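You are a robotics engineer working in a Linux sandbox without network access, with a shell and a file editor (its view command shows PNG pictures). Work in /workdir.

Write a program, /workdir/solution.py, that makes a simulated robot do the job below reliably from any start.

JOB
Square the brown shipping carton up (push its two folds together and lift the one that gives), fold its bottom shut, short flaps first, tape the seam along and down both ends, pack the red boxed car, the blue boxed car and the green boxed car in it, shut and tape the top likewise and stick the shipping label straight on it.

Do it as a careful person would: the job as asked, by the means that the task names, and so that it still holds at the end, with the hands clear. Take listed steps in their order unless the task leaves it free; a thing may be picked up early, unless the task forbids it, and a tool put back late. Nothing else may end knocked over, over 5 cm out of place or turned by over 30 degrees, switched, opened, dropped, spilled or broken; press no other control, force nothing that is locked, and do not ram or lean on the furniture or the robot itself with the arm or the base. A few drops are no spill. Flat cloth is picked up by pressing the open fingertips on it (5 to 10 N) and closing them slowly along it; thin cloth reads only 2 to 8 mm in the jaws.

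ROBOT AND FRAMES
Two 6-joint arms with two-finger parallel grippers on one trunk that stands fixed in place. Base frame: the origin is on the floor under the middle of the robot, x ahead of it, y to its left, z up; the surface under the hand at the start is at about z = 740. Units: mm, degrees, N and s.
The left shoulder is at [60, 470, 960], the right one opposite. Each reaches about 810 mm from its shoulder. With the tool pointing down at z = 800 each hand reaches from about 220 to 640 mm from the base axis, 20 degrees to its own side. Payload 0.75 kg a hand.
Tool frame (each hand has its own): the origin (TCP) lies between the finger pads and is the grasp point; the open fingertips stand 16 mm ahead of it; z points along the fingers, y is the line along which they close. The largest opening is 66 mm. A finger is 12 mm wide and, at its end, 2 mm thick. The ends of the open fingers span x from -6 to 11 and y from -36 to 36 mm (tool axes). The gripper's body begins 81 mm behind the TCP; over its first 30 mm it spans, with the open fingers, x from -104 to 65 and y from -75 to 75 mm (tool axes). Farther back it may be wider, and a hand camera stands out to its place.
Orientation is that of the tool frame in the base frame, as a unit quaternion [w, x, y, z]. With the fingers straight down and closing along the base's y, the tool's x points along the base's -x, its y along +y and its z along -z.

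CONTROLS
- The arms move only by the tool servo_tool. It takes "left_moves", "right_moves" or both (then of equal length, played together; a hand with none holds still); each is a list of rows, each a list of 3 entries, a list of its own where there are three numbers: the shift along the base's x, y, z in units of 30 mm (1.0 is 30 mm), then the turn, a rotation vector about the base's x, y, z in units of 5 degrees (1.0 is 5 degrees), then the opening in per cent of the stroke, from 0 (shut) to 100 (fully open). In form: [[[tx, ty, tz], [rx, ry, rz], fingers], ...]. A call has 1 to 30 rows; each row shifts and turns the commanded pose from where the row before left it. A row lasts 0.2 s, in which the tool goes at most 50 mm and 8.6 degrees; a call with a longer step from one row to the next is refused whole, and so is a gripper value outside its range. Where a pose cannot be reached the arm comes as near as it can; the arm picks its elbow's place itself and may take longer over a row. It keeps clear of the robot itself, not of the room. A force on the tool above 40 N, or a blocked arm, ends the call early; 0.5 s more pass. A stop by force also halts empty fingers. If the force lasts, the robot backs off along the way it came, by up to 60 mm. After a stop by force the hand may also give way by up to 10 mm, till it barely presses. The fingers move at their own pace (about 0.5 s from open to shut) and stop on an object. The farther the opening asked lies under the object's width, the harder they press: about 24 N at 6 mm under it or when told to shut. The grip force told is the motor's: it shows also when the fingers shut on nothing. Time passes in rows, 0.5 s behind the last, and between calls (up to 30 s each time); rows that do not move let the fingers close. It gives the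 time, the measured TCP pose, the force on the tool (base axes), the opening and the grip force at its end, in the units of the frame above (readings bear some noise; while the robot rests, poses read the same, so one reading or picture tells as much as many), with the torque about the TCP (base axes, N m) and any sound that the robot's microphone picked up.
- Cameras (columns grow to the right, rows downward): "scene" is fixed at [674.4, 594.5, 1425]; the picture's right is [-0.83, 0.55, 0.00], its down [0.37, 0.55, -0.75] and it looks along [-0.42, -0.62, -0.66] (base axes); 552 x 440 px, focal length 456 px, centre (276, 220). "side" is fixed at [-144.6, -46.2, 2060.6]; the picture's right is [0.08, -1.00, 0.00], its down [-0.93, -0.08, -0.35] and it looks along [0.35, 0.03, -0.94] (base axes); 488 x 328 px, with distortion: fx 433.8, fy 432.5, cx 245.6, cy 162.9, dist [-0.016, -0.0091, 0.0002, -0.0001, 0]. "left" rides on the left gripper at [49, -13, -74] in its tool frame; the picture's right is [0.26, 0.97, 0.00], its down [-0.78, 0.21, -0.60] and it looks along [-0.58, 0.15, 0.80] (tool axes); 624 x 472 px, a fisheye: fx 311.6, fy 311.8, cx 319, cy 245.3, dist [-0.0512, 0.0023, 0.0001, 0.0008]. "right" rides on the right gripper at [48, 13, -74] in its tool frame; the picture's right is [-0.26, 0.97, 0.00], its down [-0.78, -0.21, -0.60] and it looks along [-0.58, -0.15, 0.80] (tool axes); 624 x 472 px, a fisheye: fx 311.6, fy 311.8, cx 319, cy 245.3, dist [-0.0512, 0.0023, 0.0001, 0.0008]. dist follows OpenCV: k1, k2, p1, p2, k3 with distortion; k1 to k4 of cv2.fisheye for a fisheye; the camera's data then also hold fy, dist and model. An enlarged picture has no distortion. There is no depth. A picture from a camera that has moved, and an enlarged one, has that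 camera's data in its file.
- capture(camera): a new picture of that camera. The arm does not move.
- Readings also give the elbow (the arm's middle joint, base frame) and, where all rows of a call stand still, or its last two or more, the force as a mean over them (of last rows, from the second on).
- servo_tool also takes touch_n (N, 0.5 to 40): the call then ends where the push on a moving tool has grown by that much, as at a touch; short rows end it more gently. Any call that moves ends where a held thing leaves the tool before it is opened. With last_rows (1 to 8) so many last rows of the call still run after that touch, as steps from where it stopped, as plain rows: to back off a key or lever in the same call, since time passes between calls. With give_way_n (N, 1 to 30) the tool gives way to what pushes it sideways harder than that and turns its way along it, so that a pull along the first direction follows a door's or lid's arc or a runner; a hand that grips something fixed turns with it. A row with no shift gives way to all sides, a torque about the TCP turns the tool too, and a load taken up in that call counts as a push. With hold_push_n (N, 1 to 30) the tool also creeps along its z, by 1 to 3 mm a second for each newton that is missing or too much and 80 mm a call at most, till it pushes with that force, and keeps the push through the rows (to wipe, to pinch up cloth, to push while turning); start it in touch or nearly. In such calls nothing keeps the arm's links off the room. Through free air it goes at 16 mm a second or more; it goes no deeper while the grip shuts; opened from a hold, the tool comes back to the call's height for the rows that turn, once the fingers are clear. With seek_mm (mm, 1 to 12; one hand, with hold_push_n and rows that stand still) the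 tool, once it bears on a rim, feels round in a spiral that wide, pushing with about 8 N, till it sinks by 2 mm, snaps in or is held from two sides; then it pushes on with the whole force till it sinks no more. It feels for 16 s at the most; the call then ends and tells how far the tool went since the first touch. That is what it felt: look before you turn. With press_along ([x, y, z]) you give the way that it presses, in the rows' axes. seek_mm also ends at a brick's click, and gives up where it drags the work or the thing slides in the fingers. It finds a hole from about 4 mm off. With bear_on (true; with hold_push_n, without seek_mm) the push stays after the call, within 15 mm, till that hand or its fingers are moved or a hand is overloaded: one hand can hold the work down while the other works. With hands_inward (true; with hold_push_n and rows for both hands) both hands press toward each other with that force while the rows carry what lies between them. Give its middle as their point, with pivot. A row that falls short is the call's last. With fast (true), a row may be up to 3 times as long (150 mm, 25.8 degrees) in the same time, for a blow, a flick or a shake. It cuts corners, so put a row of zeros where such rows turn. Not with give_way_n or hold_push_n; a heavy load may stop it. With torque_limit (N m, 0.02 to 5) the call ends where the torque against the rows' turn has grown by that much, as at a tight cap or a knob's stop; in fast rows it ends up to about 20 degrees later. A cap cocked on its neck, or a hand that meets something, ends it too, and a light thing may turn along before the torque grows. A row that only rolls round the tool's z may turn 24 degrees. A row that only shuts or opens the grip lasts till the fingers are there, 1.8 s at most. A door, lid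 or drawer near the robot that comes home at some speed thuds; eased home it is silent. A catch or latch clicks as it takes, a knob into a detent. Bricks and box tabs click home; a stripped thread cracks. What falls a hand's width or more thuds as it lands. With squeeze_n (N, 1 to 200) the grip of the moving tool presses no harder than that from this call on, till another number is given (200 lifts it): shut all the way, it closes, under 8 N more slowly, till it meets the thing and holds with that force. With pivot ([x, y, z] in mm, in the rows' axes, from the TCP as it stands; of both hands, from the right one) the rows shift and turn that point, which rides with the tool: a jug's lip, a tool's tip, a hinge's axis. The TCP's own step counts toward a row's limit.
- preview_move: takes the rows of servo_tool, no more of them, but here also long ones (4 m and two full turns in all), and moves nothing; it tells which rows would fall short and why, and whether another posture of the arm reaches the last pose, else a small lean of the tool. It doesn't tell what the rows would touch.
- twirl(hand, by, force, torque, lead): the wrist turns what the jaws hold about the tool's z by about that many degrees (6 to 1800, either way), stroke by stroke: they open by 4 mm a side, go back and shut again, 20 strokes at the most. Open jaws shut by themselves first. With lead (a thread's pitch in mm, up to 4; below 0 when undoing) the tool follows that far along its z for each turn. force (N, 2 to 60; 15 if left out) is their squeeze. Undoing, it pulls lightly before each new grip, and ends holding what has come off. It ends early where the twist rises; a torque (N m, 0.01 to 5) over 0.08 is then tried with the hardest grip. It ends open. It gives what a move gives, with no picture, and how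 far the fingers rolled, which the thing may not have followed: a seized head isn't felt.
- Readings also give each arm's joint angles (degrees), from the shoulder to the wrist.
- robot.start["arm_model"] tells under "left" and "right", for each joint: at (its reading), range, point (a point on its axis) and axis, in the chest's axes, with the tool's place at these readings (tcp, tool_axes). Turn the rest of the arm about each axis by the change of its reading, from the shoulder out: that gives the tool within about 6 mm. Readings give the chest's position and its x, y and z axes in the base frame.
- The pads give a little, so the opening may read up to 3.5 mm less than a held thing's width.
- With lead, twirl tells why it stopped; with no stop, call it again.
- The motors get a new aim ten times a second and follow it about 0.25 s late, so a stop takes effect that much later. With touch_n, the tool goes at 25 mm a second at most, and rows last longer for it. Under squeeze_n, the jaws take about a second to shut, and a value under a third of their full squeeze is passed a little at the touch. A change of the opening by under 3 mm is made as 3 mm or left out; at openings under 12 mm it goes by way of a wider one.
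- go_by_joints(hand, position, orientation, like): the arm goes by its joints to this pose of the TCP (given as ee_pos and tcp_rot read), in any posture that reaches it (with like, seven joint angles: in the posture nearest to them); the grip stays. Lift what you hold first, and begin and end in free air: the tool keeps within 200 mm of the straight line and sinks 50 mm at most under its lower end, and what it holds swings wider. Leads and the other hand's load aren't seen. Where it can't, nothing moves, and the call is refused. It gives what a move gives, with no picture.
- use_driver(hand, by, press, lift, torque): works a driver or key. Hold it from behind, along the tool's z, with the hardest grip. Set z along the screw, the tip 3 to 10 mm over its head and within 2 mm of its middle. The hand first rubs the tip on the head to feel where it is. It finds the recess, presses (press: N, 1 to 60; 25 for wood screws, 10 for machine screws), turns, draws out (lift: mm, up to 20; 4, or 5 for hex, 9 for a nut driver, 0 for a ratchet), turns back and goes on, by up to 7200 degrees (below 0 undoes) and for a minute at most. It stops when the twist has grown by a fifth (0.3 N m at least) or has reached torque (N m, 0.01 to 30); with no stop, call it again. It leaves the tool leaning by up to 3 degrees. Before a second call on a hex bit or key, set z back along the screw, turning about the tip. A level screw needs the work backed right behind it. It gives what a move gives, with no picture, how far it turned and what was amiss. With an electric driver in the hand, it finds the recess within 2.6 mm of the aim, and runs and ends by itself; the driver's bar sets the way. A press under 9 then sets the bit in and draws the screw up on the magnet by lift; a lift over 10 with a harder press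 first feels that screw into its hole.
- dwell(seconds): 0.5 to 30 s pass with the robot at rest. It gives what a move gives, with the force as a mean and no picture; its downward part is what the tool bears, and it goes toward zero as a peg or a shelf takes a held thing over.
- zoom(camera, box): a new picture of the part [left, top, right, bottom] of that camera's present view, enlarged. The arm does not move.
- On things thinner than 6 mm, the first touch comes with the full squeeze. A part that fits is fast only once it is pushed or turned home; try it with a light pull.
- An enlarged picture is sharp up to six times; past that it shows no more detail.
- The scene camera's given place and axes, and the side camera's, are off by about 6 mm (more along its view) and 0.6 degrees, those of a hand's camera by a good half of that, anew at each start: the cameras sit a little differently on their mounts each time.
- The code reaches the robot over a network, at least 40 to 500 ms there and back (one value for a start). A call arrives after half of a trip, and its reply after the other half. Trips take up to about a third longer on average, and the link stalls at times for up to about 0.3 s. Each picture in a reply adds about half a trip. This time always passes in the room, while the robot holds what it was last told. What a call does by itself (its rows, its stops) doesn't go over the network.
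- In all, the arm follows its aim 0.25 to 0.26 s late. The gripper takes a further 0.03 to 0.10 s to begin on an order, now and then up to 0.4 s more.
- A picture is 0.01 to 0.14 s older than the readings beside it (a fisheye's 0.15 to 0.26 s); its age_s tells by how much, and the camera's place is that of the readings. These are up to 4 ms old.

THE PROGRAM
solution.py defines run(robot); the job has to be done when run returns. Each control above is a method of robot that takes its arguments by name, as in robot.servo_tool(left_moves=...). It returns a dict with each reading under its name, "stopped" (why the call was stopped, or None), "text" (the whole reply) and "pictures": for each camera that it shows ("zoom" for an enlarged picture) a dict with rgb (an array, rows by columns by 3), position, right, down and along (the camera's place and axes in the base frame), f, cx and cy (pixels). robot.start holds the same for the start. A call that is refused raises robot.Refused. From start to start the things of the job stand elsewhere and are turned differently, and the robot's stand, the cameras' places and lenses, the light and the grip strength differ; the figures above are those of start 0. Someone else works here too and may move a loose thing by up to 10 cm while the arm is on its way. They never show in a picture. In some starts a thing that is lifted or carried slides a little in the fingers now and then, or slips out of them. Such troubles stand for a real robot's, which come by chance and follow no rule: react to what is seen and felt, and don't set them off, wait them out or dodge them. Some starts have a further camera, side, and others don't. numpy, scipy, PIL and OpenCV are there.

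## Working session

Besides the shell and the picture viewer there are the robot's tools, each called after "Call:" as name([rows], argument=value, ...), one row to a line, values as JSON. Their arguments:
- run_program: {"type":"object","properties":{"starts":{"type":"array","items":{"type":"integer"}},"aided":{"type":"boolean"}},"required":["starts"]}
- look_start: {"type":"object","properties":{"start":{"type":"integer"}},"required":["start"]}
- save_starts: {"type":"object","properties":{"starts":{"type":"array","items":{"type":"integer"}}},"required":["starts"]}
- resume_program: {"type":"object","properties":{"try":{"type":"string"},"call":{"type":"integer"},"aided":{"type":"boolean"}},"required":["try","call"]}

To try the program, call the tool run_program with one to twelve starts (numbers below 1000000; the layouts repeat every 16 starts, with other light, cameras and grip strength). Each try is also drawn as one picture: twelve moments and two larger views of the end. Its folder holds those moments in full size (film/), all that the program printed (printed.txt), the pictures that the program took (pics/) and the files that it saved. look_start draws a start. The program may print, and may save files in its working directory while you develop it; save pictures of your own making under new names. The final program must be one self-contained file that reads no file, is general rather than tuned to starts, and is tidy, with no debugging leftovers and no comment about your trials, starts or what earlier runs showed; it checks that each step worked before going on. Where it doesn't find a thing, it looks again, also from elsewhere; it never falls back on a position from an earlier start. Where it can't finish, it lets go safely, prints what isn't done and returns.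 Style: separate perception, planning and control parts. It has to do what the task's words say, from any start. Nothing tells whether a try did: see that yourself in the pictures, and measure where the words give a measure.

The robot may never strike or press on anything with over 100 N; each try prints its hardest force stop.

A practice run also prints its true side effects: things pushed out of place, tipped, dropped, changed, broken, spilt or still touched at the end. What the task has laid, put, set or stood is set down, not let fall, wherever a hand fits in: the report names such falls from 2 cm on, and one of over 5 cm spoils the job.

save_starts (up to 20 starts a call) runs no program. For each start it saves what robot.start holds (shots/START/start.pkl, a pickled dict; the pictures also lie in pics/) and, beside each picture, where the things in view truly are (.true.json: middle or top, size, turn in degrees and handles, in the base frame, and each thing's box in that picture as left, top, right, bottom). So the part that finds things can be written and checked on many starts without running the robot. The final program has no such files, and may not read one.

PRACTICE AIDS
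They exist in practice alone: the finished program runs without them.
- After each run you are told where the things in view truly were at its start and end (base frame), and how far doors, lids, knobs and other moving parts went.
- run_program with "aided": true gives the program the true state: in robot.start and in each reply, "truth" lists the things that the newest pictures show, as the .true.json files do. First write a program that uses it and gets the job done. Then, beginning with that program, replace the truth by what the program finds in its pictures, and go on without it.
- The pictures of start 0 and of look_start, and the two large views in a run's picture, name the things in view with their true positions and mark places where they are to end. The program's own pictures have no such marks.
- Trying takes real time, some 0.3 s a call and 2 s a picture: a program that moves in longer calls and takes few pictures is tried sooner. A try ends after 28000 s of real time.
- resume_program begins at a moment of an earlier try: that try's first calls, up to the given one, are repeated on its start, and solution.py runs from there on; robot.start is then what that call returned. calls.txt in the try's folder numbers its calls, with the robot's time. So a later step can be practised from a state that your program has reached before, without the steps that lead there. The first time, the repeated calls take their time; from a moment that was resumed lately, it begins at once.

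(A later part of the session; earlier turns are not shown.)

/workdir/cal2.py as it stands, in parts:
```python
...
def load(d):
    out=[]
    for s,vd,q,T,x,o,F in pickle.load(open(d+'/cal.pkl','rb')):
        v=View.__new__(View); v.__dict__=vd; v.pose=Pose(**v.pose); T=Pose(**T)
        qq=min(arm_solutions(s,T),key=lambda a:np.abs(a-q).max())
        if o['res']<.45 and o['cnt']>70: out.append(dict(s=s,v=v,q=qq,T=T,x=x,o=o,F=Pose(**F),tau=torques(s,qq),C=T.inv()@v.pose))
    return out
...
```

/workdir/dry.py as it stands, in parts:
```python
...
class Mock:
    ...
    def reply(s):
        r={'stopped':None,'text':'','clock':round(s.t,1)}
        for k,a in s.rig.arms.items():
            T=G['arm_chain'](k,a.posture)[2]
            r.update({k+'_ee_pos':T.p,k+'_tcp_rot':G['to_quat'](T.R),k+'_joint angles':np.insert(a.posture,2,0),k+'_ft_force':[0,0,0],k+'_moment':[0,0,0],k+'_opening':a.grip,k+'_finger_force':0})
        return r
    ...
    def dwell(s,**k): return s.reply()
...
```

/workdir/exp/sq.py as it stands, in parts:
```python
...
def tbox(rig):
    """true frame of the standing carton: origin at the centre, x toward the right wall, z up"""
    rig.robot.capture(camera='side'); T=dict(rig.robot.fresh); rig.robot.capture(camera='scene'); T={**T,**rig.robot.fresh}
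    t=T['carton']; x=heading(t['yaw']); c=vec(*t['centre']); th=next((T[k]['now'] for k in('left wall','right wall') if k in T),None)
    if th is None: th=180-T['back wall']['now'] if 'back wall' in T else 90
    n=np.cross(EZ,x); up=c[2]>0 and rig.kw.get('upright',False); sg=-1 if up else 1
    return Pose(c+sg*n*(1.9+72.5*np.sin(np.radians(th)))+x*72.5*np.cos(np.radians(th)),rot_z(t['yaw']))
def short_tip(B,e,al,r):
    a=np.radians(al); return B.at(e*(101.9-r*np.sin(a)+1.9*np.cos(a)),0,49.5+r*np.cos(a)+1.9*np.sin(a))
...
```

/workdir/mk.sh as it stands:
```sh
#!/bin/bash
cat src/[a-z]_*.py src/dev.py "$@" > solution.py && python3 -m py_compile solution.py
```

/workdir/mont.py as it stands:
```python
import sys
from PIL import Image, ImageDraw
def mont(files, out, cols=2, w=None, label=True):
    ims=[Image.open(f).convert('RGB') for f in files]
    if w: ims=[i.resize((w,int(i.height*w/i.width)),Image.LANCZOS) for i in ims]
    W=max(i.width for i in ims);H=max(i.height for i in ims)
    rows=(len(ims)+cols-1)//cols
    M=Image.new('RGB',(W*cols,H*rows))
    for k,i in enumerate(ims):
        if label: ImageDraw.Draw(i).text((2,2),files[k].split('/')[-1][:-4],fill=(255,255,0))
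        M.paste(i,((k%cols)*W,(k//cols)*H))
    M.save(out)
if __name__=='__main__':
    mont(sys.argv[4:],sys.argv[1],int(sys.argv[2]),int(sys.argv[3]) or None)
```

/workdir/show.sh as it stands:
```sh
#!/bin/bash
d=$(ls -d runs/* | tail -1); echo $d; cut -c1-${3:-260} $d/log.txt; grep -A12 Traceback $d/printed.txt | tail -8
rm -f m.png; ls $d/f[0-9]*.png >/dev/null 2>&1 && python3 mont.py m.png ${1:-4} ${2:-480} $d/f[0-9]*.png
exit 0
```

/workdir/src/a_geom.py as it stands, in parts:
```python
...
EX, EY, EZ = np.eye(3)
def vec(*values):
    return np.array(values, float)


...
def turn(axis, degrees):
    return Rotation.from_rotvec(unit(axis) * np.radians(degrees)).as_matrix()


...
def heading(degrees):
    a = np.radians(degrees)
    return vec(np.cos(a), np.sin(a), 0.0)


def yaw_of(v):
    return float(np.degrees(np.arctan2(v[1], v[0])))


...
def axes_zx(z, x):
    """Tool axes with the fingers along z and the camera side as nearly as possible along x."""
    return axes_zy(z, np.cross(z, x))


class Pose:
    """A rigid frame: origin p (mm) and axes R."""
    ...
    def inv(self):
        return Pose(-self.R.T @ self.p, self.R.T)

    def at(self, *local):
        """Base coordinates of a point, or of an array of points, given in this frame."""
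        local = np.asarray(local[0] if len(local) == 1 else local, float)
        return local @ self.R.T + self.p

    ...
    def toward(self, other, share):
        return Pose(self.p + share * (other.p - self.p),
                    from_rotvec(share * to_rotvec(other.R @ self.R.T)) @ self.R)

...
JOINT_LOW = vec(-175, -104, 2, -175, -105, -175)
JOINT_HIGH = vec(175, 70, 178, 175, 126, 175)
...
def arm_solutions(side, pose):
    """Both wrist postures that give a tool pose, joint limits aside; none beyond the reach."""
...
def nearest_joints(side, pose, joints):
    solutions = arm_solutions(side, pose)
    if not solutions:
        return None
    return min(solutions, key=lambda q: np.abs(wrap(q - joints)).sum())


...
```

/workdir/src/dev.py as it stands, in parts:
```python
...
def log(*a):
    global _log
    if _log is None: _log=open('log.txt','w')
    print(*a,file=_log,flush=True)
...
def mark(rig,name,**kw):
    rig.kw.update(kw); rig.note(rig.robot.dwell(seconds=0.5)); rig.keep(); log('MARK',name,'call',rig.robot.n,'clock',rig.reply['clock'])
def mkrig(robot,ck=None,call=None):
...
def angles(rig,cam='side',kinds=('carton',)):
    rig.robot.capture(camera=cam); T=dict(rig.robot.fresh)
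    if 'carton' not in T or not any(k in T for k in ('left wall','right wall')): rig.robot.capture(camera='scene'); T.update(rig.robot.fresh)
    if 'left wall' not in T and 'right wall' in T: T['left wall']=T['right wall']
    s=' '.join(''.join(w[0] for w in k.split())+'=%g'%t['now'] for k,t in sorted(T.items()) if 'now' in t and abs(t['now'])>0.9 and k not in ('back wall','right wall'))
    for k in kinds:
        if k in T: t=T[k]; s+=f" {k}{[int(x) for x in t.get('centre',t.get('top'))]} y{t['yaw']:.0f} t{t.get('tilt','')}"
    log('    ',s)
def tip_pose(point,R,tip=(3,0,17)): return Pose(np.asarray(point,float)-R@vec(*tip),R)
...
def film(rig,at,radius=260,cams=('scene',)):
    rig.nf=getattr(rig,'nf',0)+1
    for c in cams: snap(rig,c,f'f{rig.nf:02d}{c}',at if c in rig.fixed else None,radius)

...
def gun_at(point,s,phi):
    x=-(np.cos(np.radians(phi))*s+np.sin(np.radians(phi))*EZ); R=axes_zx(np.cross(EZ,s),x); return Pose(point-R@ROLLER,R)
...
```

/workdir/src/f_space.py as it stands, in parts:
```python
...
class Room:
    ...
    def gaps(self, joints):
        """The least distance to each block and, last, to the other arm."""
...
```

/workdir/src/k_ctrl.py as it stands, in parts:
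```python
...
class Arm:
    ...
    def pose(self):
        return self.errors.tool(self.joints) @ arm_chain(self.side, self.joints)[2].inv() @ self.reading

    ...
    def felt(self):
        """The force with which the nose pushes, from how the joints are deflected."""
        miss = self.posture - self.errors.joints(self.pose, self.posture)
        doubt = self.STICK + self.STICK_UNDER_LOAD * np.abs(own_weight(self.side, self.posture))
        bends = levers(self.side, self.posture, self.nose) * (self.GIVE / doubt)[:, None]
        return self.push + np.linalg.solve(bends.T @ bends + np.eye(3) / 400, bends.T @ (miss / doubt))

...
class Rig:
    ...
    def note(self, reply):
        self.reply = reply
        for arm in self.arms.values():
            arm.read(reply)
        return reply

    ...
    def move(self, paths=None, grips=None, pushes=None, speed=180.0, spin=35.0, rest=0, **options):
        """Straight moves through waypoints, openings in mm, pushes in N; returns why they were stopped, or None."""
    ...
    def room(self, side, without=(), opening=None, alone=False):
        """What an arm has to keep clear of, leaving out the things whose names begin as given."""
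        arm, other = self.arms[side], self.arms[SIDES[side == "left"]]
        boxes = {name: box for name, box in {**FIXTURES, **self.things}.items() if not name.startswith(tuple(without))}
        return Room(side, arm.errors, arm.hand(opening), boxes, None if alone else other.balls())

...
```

View /workdir/start0/pics/000_scene.png

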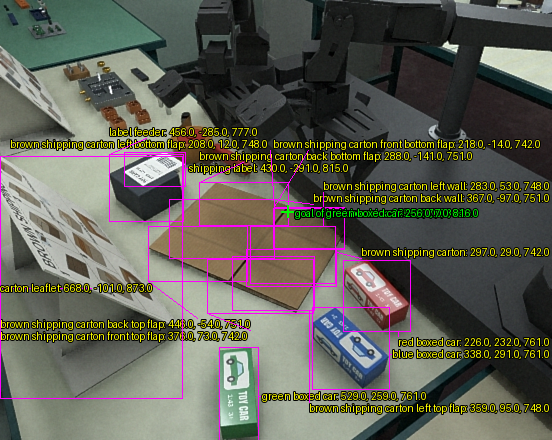

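```bash
cd /workdir; cat > exp/e35.py <<'E'
def run(robot):
    rig=mkrig(robot,'048_start1',133); B=tbox(rig); log(B.p,yaw_of(B.x)); E={'left':-1,'right':1}; tq=vec(-2.5,0,17)
    for a in rig.arms.values(): a.nose=tq
    P=lambda al,r,lam: {k:tip_pose(short_tip(B,e,al,r),axes_zx(turn(B.y,e*lam)@-EZ,EZ-e*B.x),tq) for k,e in E.items()}
    N=lambda al,f: {k:f*(-e*B.x*np.cos(np.radians(al))-EZ*np.sin(np.radians(al))) for k,e in E.items()}
    def rp(tag,s): log(tag,rig.robot.n,rig.reply['clock'],[(B.R.T@(a.pose.p-a.aim.p)).round() for a in rig.arms.values()],[(B.R.T@a.felt()).round() for a in rig.arms.values()],int(rig.room('left',('carton',)).gaps(rig.left.posture)[-1]),s or ''); angles(rig)
    def rel():
        s=rig.move({k:[P(100,45,18)[k],P(60,45,22)[k],P(45,50,25)[k]] for k in E},pushes=N(0,0),speed=70,rest=2); rp('rel',s)
    for dw in (0,20,0):
        s=rig.move(P(100,45,18),pushes=N(100,4),speed=50,rest=1)
        s=rig.move({k:[P(118,44,16)[k],P(137,43,14)[k]] for k in E},pushes=N(135,7),speed=40,rest=2); rp('a137',s)
        if dw: rig.note(rig.robot.dwell(seconds=dw)); rp('dw',s); film(rig,B.p,220,cams=('left','scene'))
        rel()
    rig.note(rig.robot.dwell(seconds=15)); rp('later',s)
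    mark(rig,'end')
E
./mk.sh exp/sq.py exp/e35.py; python3 dry.py
```

```text
dry ok 18 s
```

Call:
resume_program(try="048_start1", call=133, aided=true)

```text
start 1: the program ran to its end; ended at 249 s after 24 calls; force stops 0; side effects: none; picture: runs/052_start1/film.png
truly, at the start (base frame, mm): brown shipping carton middle [495.0, 66.0, 742.0], turned -103.0 degrees; red boxed car middle [405.0, 366.0, 761.0], turned -53.0 degrees; brown shipping carton inside top [449.0, 76.0, 816.0], turned -103.0 degrees; blue boxed car middle [659.0, 246.0, 761.0], turned -18.0 degrees; green boxed car middle [543.0, 375.0, 761.0], turned -80.0 degrees; shipping label middle [643.0, -376.0, 815.0], turned -59.0 degrees; brown shipping carton left bottom flap middle [417.0, 112.0, 748.0], turned to 0.0 degrees (shut 90.0, open 0.0); brown shipping carton back bottom flap middle [375.0, -56.0, 751.0], turned to 0.0 degrees (shut 90.0, open 0.0); brown shipping carton front bottom flap middle [407.0, 86.0, 742.0], turned to 0.0 degrees (shut 90.0, open 0.0); brown shipping carton left wall middle [501.0, 93.0, 748.0], turned to 2.0 degrees (shut 90.0, open 0.0); brown shipping carton back wall middle [463.0, -75.0, 751.0], turned to 178.0 degrees (shut 90.0, open 0.0); brown shipping carton left top flap middle [585.0, 74.0, 748.0], turned to 0.0 degrees (shut 90.0, open 0.0); brown shipping carton front top flap middle [583.0, 46.0, 742.0], turned to 0.0 degrees (shut 90.0, open 0.0); brown shipping carton back top flap middle [551.0, -95.0, 751.0], turned to 0.0 degrees (shut 90.0, open 0.0)
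truly, at the end (base frame, mm): brown shipping carton middle [360.0, 47.0, 866.0], turned -111.0 degrees; red boxed car middle [405.0, 366.0, 761.0], turned -53.0 degrees; brown shipping carton inside top [429.0, 21.0, 914.0], turned -111.0 degrees; blue boxed car middle [659.0, 246.0, 761.0], turned -18.0 degrees; green boxed car middle [543.0, 375.0, 761.0], turned -80.0 degrees; shipping label middle [643.0, -376.0, 815.0], turned -59.0 degrees; brown shipping carton right bottom flap middle [405.0, -47.0, 932.0], turned to 64.0 degrees (shut 90.0, open 0.0); brown shipping carton left bottom flap middle [450.0, 81.0, 927.0], turned to 72.5 degrees (shut 90.0, open 0.0); brown shipping carton back bottom flap middle [497.0, -11.0, 957.0], turned to -1.5 degrees (shut 90.0, open 0.0); brown shipping carton front bottom flap middle [359.0, 48.0, 957.0], turned to -1.5 degrees (shut 90.0, open 0.0); brown shipping carton right wall middle [392.0, -77.0, 866.0], turned to 87.4 degrees (shut 90.0, open 0.0); brown shipping carton left wall middle [464.0, 113.0, 866.0], turned to 87.4 degrees (shut 90.0, open 0.0); brown shipping carton back wall middle [496.0, -11.0, 866.0], turned to 92.6 degrees (shut 90.0, open 0.0); brown shipping carton right top flap middle [392.0, -77.0, 780.0], turned to 0.0 degrees (shut 90.0, open 0.0); brown shipping carton left top flap middle [464.0, 113.0, 780.0], turned to 0.0 degrees (shut 90.0, open 0.0); brown shipping carton back top flap middle [496.0, -11.0, 776.0], turned to 1.2 degrees (shut 90.0, open 0.0)
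truly, parts that move: brown shipping carton left bottom flap turns from 90 (shut) to 0 (open) degrees: 0 at the start, 0 to 120.7 on the way, 72.5 at the end; brown shipping carton back bottom flap turns from 90 (shut) to 0 (open) degrees: 0 at the start, -1.5 to 1.5 on the way, -1.5 at the end; brown shipping carton front bottom flap turns from 90 (shut) to 0 (open) degrees: 0 at the start, -2.8 to 0 on the way, -1.5 at the end; brown shipping carton left wall turns from 90 (shut) to 0 (open) degrees: 2 at the start, 2 to 135 on the way, 87.4 at the end; brown shipping carton back wall turns from 90 (shut) to 0 (open) degrees: 178 at the start, 45 to 178 on the way, 92.6 at the end; brown shipping carton left top flap turns from 90 (shut) to 0 (open) degrees: 0 at the start, 0 to 0 on the way, 0 at the end; brown shipping carton front top flap turns from 90 (shut) to 0 (open) degrees: 0 at the start, -1.4 to 1.1 on the way, 1 at the end; brown shipping carton back top flap turns from 90 (shut) to 0 (open) degrees: 0 at the start, -0.4 to 4.4 on the way, 1.2 at the end
```

```bash
cd /workdir; ./show.sh 2 500
```

```text
runs/052_start1
[426.2  17.3 866. ] -111.0
a137 137 195.4 [array([ 5.,  6., 16.]), array([-12.,   1.,  24.])] [array([-7., -4., -5.]), array([18., -4., -7.])] 55 
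     btf=1.7 fbf=-1.6 lbf=118.5 lw=87.3 rbf=103.1 carton[360, 46, 866] y-111 t90
rel 139 197.9 [array([-1.,  1., -1.]), array([-2.,  2.,  3.])] [array([ 1.,  0., -4.]), array([ 9., -3.,  5.])] 88 
     bbf=-1.4 fbf=-1.5 lbf=63.6 lw=86.8 rbf=55.3 carton[359, 48, 866] y-111 t90
a137 142 201.8 [array([ 2.,  6., 16.]), array([-7.,  7., 24.])] [array([-7., -5., -1.]), array([15., -5., -7.])] 55 
     btf=3.5 fbf=-2.4 lbf=120 lw=87.5 rbf=106.1 carton[362, 45, 866] y-111 t90
dw 144 222.6 [array([ 2.,  6., 16.]), array([-6.,  7., 24.])] [array([-9., -8.,  4.]), array([14., -5., -6.])] 55 
     btf=3.4 fbf=-2.8 lbf=120.7 lw=87.5 rbf=107.3 carton[362, 45, 866] y-111 t90
rel 148 225.9 [array([ 0., -0., -2.]), array([-1.,  1., -1.])] [array([ 0.,  1., -1.]), array([ 8., -3.,  8.])] 88 
     bbf=-1.3 fbf=-1.5 lbf=72.5 lw=87.3 rbf=64 carton[359, 47, 866] y-111 t90
a137 151 229.8 [array([ 2.,  7., 16.]), array([-7.,  7., 24.])] [array([-9., -9., -2.]), array([ 10.,  -3., -12.])] 55 
     bbf=1.5 btf=4.4 fbf=-2.6 ftf=-1 lbf=120.2 lw=87.8 rbf=105.5 carton[363, 44, 866] y-111 t90
rel 153 232.2 [array([ 0., -0., -1.]), array([ 1.,  2., -2.])] [array([-0.,  0.,  1.]), array([ 6., -2.,  3.])] 88 
     bbf=-1.5 btf=1.2 fbf=-1.5 ftf=1 lbf=72.5 lw=87.4 rbf=64 carton[360, 47, 866] y-111 t90
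later 155 248.0 [array([ 0., -1.,  2.]), array([1., 2., 1.])] [array([ 0.,  0., -1.]), array([ 9., -3.,  4.])] 88 
     bbf=-1.5 btf=1.2 fbf=-1.5 ftf=1 lbf=72.5 lw=87.4 rbf=64 carton[360, 47, 866] y-111 t90
MARK end call 157 clock 249.3
```

View /workdir/m.png

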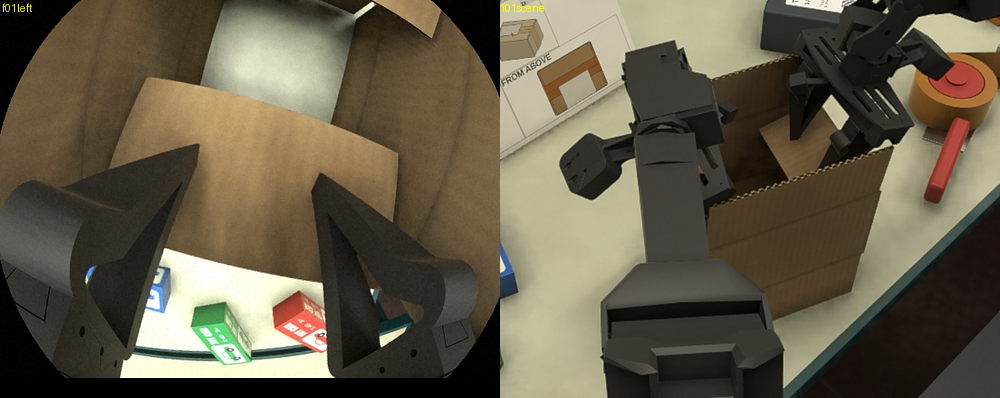

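```bash
cd /workdir; ls runs | tr '\n' ' '; echo; ls runs/*/*leaf* runs/*/*gun* 2>/dev/null | grep png | head -40; ls exp; cat t1.py; for d in 028 029 030; do ls runs/${d}_start1/*.png | tr '\n' ' '; done
```

```text
002_start0 003_start0 004_start2 005_start2 006_start8 006_start9 007_start4 008_start4 009_start4 010_start4 011_start4 012_start4 013_start4 014_start4 015_start4 016_start4 017_start4 018_start4 019_start4 020_start4 021_start4 022_start4 023_start1 024_start1 025_start1 026_start1 027_start1 028_start1 029_start1 030_start1 031_start1 032_start1 033_start1 034_start1 035_start1 036_start1 037_start1 038_start1 039_start1 040_start1 041_start1 042_start1 043_start1 044_start1 045_start1 046_start1 047_start1 048_start1 049_start1 050_start1 051_start1 052_start1 
runs/002_start0/leaf.png
runs/002_start0/leaf_r.png
e1.py
e10.py
e11.py
e12.py
e13.py
e14.py
e15.py
e16.py
e17.py
e18.py
e19.py
e2.py
e20.py
e21.py
e22.py
e23.py
e24.py
e25.py
e26.py
e27.py
e28.py
e29.py
e3.py
e30.py
e31.py
e32.py
e33.py
e34.py
e35.py
e4.py
e5.py
e6.py
e7.py
e8.py
e9.py
p1.py
sq.py
from tl import *
import pickle
d=pickle.load(open('runs/029_start1/ck_up.pkl','rb'))
a=d['arms']['right']; T=ArmErrors('right',a['errors']).tool(a['joints']); t=d['truth']['red tape gun']
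c,h=T.local(t['centre']),T.local(t['handles'][0]); dd=c-h
R=axes_zx(np.cross(dd,-EY),dd); R=R@rot_z(-10.25); H=Pose((c+h)/2-R@vec(-47,8.5,29),R)
print(H.p,H.R.round(2),H.inv().at(3,0,17),H.inv().at(0,0,-200))
pickle.dump((H.p,H.R),open('H.pkl','wb'))
Hi=H.inv()
def path(c,yaw,top,f0,f1):
    s=heading(yaw); c=vec(*c,740+top); P=[]
    for u,z,f in [(-116,-45,f0),(-116,0,f0),(-104,12.5,f0),(-50,12.5,(3*f0+f1)/4),(0,12.5,(f0+f1)/2),(50,12.5,(f0+3*f1)/4),(104,12.5,f1),(116,0,f1),(116,-45,min(f1,25)),(130,-45,50)]:
        P.append(gun_at(c+s*u+z*EZ,s,f)@Hi)
    return [a.toward(b,k) for a,b in zip(P,P[1:]) for k in (0,.5)]+P[-1:]
def score(P):
    best=-99
    for q in arm_solutions('right',P[0]):
        m=99
        for p in P:
            n=nearest_joints('right',p,q)
            if n is None or np.abs(n-q).max()>70: m=-50; break
            q=n; m=min(m,joint_margin(q),q[2]-22,abs(q[4])-9)
            for pt in (p.at(0,0,-200),p.at(-80,0,-100),p.at(0,0,-100)):
                if pt[0]<215: m=min(m,(pt[2]-890)/3)
        best=max(best,m)
    return best
for top in (181,110):
  for c in [(340,-150),(340,-75),(340,0),(340,75),(410,-150),(410,-75),(410,0)]:
    print(top,c,' '.join('%d:%d'%(y,s) for y in range(-180,180,15) if (s:=max(score(path(c,y,top,f0,f1)) for f0 in (88,105,120) for f1 in (30,10,-15)))>0))
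runs/028_start1/f01right.png runs/028_start1/f01scene.png runs/028_start1/f02right.png runs/028_start1/f02scene.png runs/028_start1/film.png runs/029_start1/f01left.png runs/029_start1/f01right.png runs/029_start1/f01scene.png runs/029_start1/f02left.png runs/029_start1/f02right.png runs/029_start1/f02scene.png runs/029_start1/film.png runs/030_start1/f05.png runs/030_start1/film.png 
```

View /workdir/runs/002_start0/leaf_r.png

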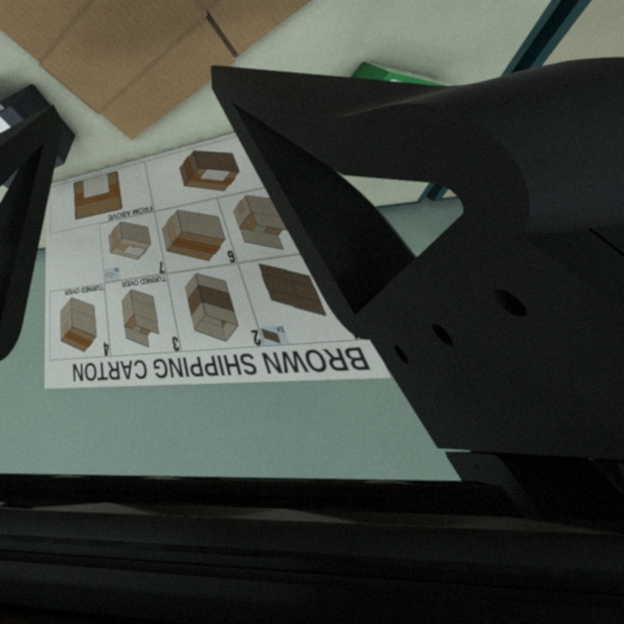

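```bash
cd /workdir; cat exp/e17.py exp/e16.py exp/e15.py | head -70; python3 mont.py m.png 2 700 runs/029_start1/f01left.png runs/029_start1/f02left.png runs/029_start1/f01right.png runs/030_start1/f05.png
```

```text
def run(robot):
    rig=mkrig(robot,'029_start1/ck_up'); C=tcarton(rig); u,v=C.x,C.y; a=rig.right; H=true_hold(rig)
    T=lambda vv,z,phi,uu=95: gun_at(C.at(uu,vv,z+12.5),-v,phi)@H.inv()
    s=rig.move({'left':rig.left.aim.shifted(0,0,20)},pushes={'left':0*EZ}); p=rig.left.aim.shifted(-u*50)
    rig.move({'left':[p,p.shifted(0,0,-20)]},speed=80); rig.move(pushes={'left':-18*EZ})
    s=rig.move({'right':T(100,30,45)},speed=80,rest=1); rig.settle('right'); tg(rig); log(rig.robot.truth['red tape gun'])
    s=rig.move({'right':T(100,11,45)},speed=40,rest=1); st(rig,'down',s,['right'])
    for vv,f in ((60,5),(10,10),(-40,15)):
        s=rig.move(pushes={'right':-f*EZ},rest=2); st(rig,'press',s,['right']); tg(rig)
        s=rig.move({'right':T(vv,11,45)},speed=40,rest=1); st(rig,'roll',s,['right']); tg(rig)
        film(rig,C.at(90,30,20),130,('left','scene'))
    checkpoint(rig,'rolled',H=(H.p,H.R))
def run(robot):
    rig=mkrig(robot,'029_start1/ck_rolled'); H=Pose(*rig.kw['H']); C=tcarton(rig); u,v=C.x,C.y; a=rig.right
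    r=(a.pose@H).at(ROLLER); log(C.local(r))
    rig.move({'left':rig.left.aim.shifted(0,0,60)},pushes={'left':0*EZ})
    rig.things['gun']=Box(a.pose@H,(330,130,70))
    for k,(eye,at) in enumerate([(r+v*170+EZ*75-u*30,r),(r-u*170+EZ*75,r)]):
        best=None
        for roll in range(0,360,15):
            p=camera_at('left',eye,at,turn(at-eye,roll)@EZ); room=rig.room('left')
            for q in rig.left.errors.solutions(p):
                if joint_margin(q)>5 and abs(q[4])>15 and room.gaps(q).min()>15:
                    c=np.abs(q-rig.left.posture).sum()
                    if best is None or c<best[0]: best=(c,q)
        if best is None: log('none',k); continue
        rig.go('left',best[1],rest=2); w=rig.look('left'); c=w.pixels(at); h=75; zoomh(rig,'left',f'f0{k}',(c[0]-h,c[1]-h,c[0]+h,c[1]+h))
    snap(rig,'scene','f05',r,60)
def run(robot):
    rig=mkrig(robot,'028_start1/ck_lifted'); H0=Pose(*rig.kw['H']); C=tcarton(rig); u,v=C.x,C.y; a=rig.right
    Rr=rot_y(-15.4); H=Pose(vec(38.3,-23.3,35.1)-Rr@vec(42.8,-22.6,24.9),Rr)@H0
    a.burden=gun_balls(H); a.load=(0.33,H.at(10,10,25)); a.nose=H.at(ROLLER); del rig.things['red tape gun']
    T=lambda vv,z,phi,uu=90: gun_at(C.at(uu,vv,z+12.5),-v,phi)@H.inv()
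    tight(rig,'right',T(60,12,45)); tight(rig,'right',T(-60,12,45)); tight(rig,'right',T(-60,12,100))
    rig.go('right',T(60,60,45),rest=2,pace=0.7); rig.settle('right'); st(rig,'up',None,['right']); tg(rig)
    RD=axes_zx(turn(v,-30)@-EZ,u); tp=lambda p,R: tip_pose(p,R,(3,0,17))
    rig.go('left',tp(C.at(-10,0,35),RD)); rig.move({'left':tp(C.at(-10,0,10),RD)},speed=80); rig.move(pushes={'left':-15*EZ},rest=1)
    film(rig,C.at(90,0,80),200,('right','left','scene'))
    checkpoint(rig,'up',H=(H.p,H.R))
    s=rig.move({'right':T(60,12,45)},speed=40,rest=1); st(rig,'down',s,['right']); tg(rig)
    s=rig.move(pushes={'right':-5*EZ},rest=2); st(rig,'press',s,['right']); tg(rig)
    for vv in (20,-60):
        s=rig.move({'right':T(vv,12,45)},speed=40,rest=1); st(rig,'roll',s,['right']); tg(rig)
    film(rig,C.at(90,0,80),200,('right','left','scene'))
    checkpoint(rig,'rolled',H=(H.p,H.R))
```

View /workdir/m.png

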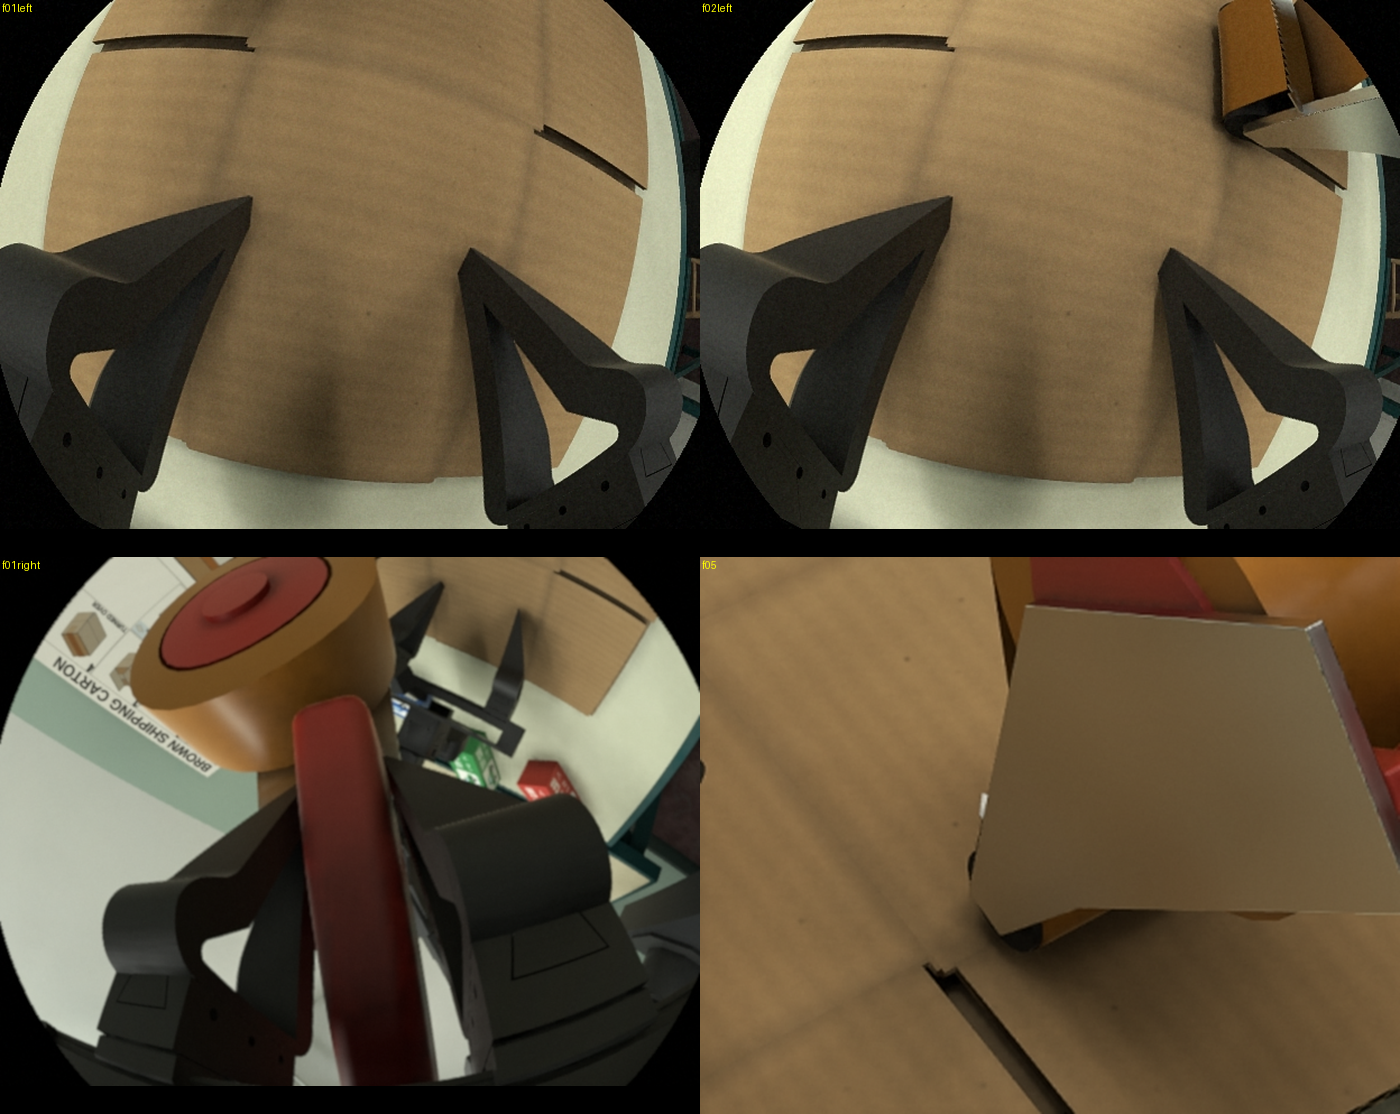

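```bash
cd /workdir; python3 lay.py
```

```text
(no output)
```

View /workdir/m.png

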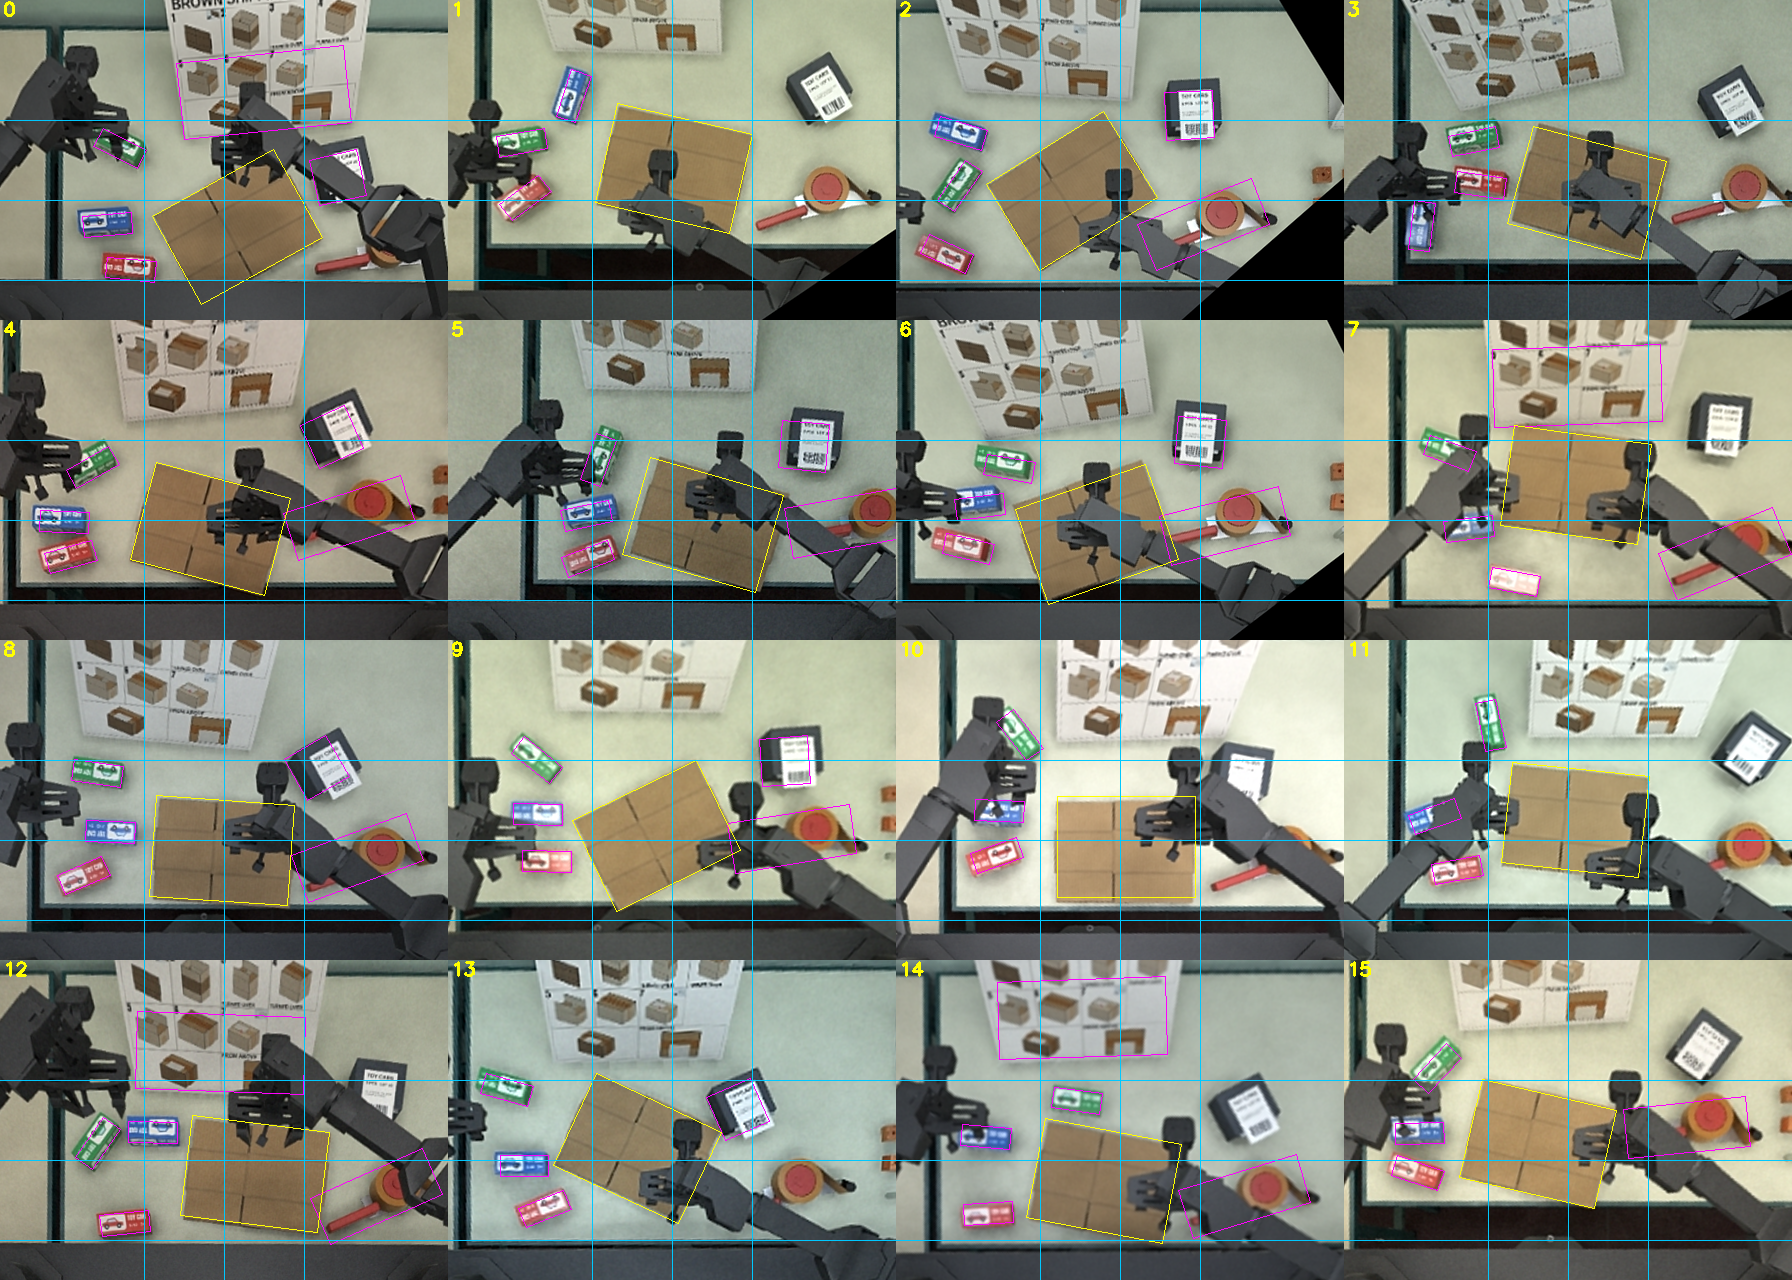

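```bash
cd /workdir; cat > t2.py <<'E'
from tl import *
H=Pose(*pickle.load(open('H.pkl','rb'))); Hi=H.inv()
print('tip in G',Hi.at(3,0,17),'wrist',Hi.at(0,0,-200))
def path(c,yaw,top,f0,f1,fm):
    s=heading(yaw); c=vec(*c,740+top); P=[]
    for u,z,f in [(-116,-45,f0),(-116,0,f0),(-104,12.5,f0),(-50,12.5,(f0+fm)/2),(0,12.5,fm),(50,12.5,(fm+f1)/2),(104,12.5,f1),(116,0,f1),(116,-45,min(f1,25)),(130,-45,50)]:
        P.append(gun_at(c+s*u+z*EZ,s,f)@Hi)
    return [a.toward(b,k) for a,b in zip(P,P[1:]) for k in (0,.5)]+P[-1:]
def score(P):
    best=(-99,'reach0')
    for q in arm_solutions('right',P[0]):
        m=(99,'')
        for i,p in enumerate(P):
            n=nearest_joints('right',p,q)
            if n is None: m=(-60,f'reach{i}'); break
            if np.abs(n-q).max()>70: m=(-50,f'flip{i}'); break
            q=n; mg=np.minimum(q-JOINT_LOW,JOINT_HIGH-q); m=min(m,(mg.min(),f'j{mg.argmin()}@{i}'),(q[2]-22,f'elb@{i}'),(abs(q[4])-9,f'sing@{i}'))
            for pt in (p.at(0,0,-200),p.at(-80,0,-100),p.at(0,0,-100)):
                if pt[0]<215: m=min(m,((pt[2]-890)/3,f'body@{i}'))
        best=max(best,m)
    return best
if __name__=='__main__':
 for top in (181,110):
  for c in [(390,0),(390,-40),(360,-20)]:
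    print(top,c,' '.join('%d:%d%s'%(y,*max(score(path(c,y,top,f0,f1,fm)) for f0 in (88,105) for f1 in (40,25,5) for fm in (30,55,80))) for y in range(0,360,15)))
E
python3 t2.py
```

```text
tip in G [-41.6  -0.4  21.6] wrist [-219.1   -0.8  146.5]
181 (390, 0) 0:-99reach0 15:-60reach3 30:-60reach6 45:-60reach6 60:-60reach7 75:-60reach7 90:-60reach8 105:-60reach8 120:-50flip2 135:-50flip6 150:9elb@16 165:-60reach1 180:-99reach0 195:-99reach0 210:-99reach0 225:-99reach0 240:-99reach0 255:-99reach0 270:-99reach0 285:-99reach0 300:-99reach0 315:-99reach0 330:-99reach0 345:-99reach0
181 (390, -40) 0:-99reach0 15:-60reach5 30:-60reach6 45:-60reach7 60:-60reach8 75:-60reach8 90:-60reach9 105:-50flip5 120:-50flip5 135:-50flip7 150:24j1@16 165:-60reach2 180:-99reach0 195:-99reach0 210:-99reach0 225:-99reach0 240:-99reach0 255:-99reach0 270:-99reach0 285:-99reach0 300:-99reach0 315:-99reach0 330:-99reach0 345:-99reach0
181 (360, -20) 0:-99reach0 15:-60reach5 30:-60reach6 45:-60reach7 60:-60reach7 75:-60reach8 90:-60reach8 105:-60reach9 120:-50flip3 135:-50flip6 150:16j1@16 165:9elb@4 180:-99reach0 195:-99reach0 210:-99reach0 225:-99reach0 240:-99reach0 255:-99reach0 270:-99reach0 285:-99reach0 300:-99reach0 315:-99reach0 330:-99reach0 345:-99reach0
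110 (390, 0) 0:-99reach0 15:-60reach5 30:-60reach6 45:-60reach7 60:-60reach8 75:-60reach8 90:-60reach9 105:-60reach9 120:-50flip5 135:-50flip7 150:7j1@16 165:12elb@2 180:-99reach0 195:-99reach0 210:-99reach0 225:-99reach0 240:-99reach0 255:-99reach0 270:-99reach0 285:-99reach0 300:-99reach0 315:-99reach0 330:-99reach0 345:-99reach0
110 (390, -40) 0:-60reach5 15:-60reach6 30:-60reach7 45:-60reach8 60:-60reach8 75:-60reach9 90:-60reach9 105:-50flip5 120:-50flip5 135:-50flip7 150:18j1@16 165:21body@16 180:-60reach1 195:-99reach0 210:-99reach0 225:-99reach0 240:-99reach0 255:-99reach0 270:-99reach0 285:-99reach0 300:-99reach0 315:-99reach0 330:-99reach0 345:-99reach0
110 (360, -20) 0:-60reach2 15:-60reach6 30:-60reach7 45:-60reach8 60:-60reach8 75:-60reach9 90:-60reach9 105:-60reach9 120:-50flip5 135:-50flip6 150:12j1@16 165:21body@16 180:-1elb@2 195:-99reach0 210:-99reach0 225:-99reach0 240:-99reach0 255:-99reach0 270:-99reach0 285:-99reach0 300:-99reach0 315:-99reach0 330:-99reach0 345:-99reach0
```

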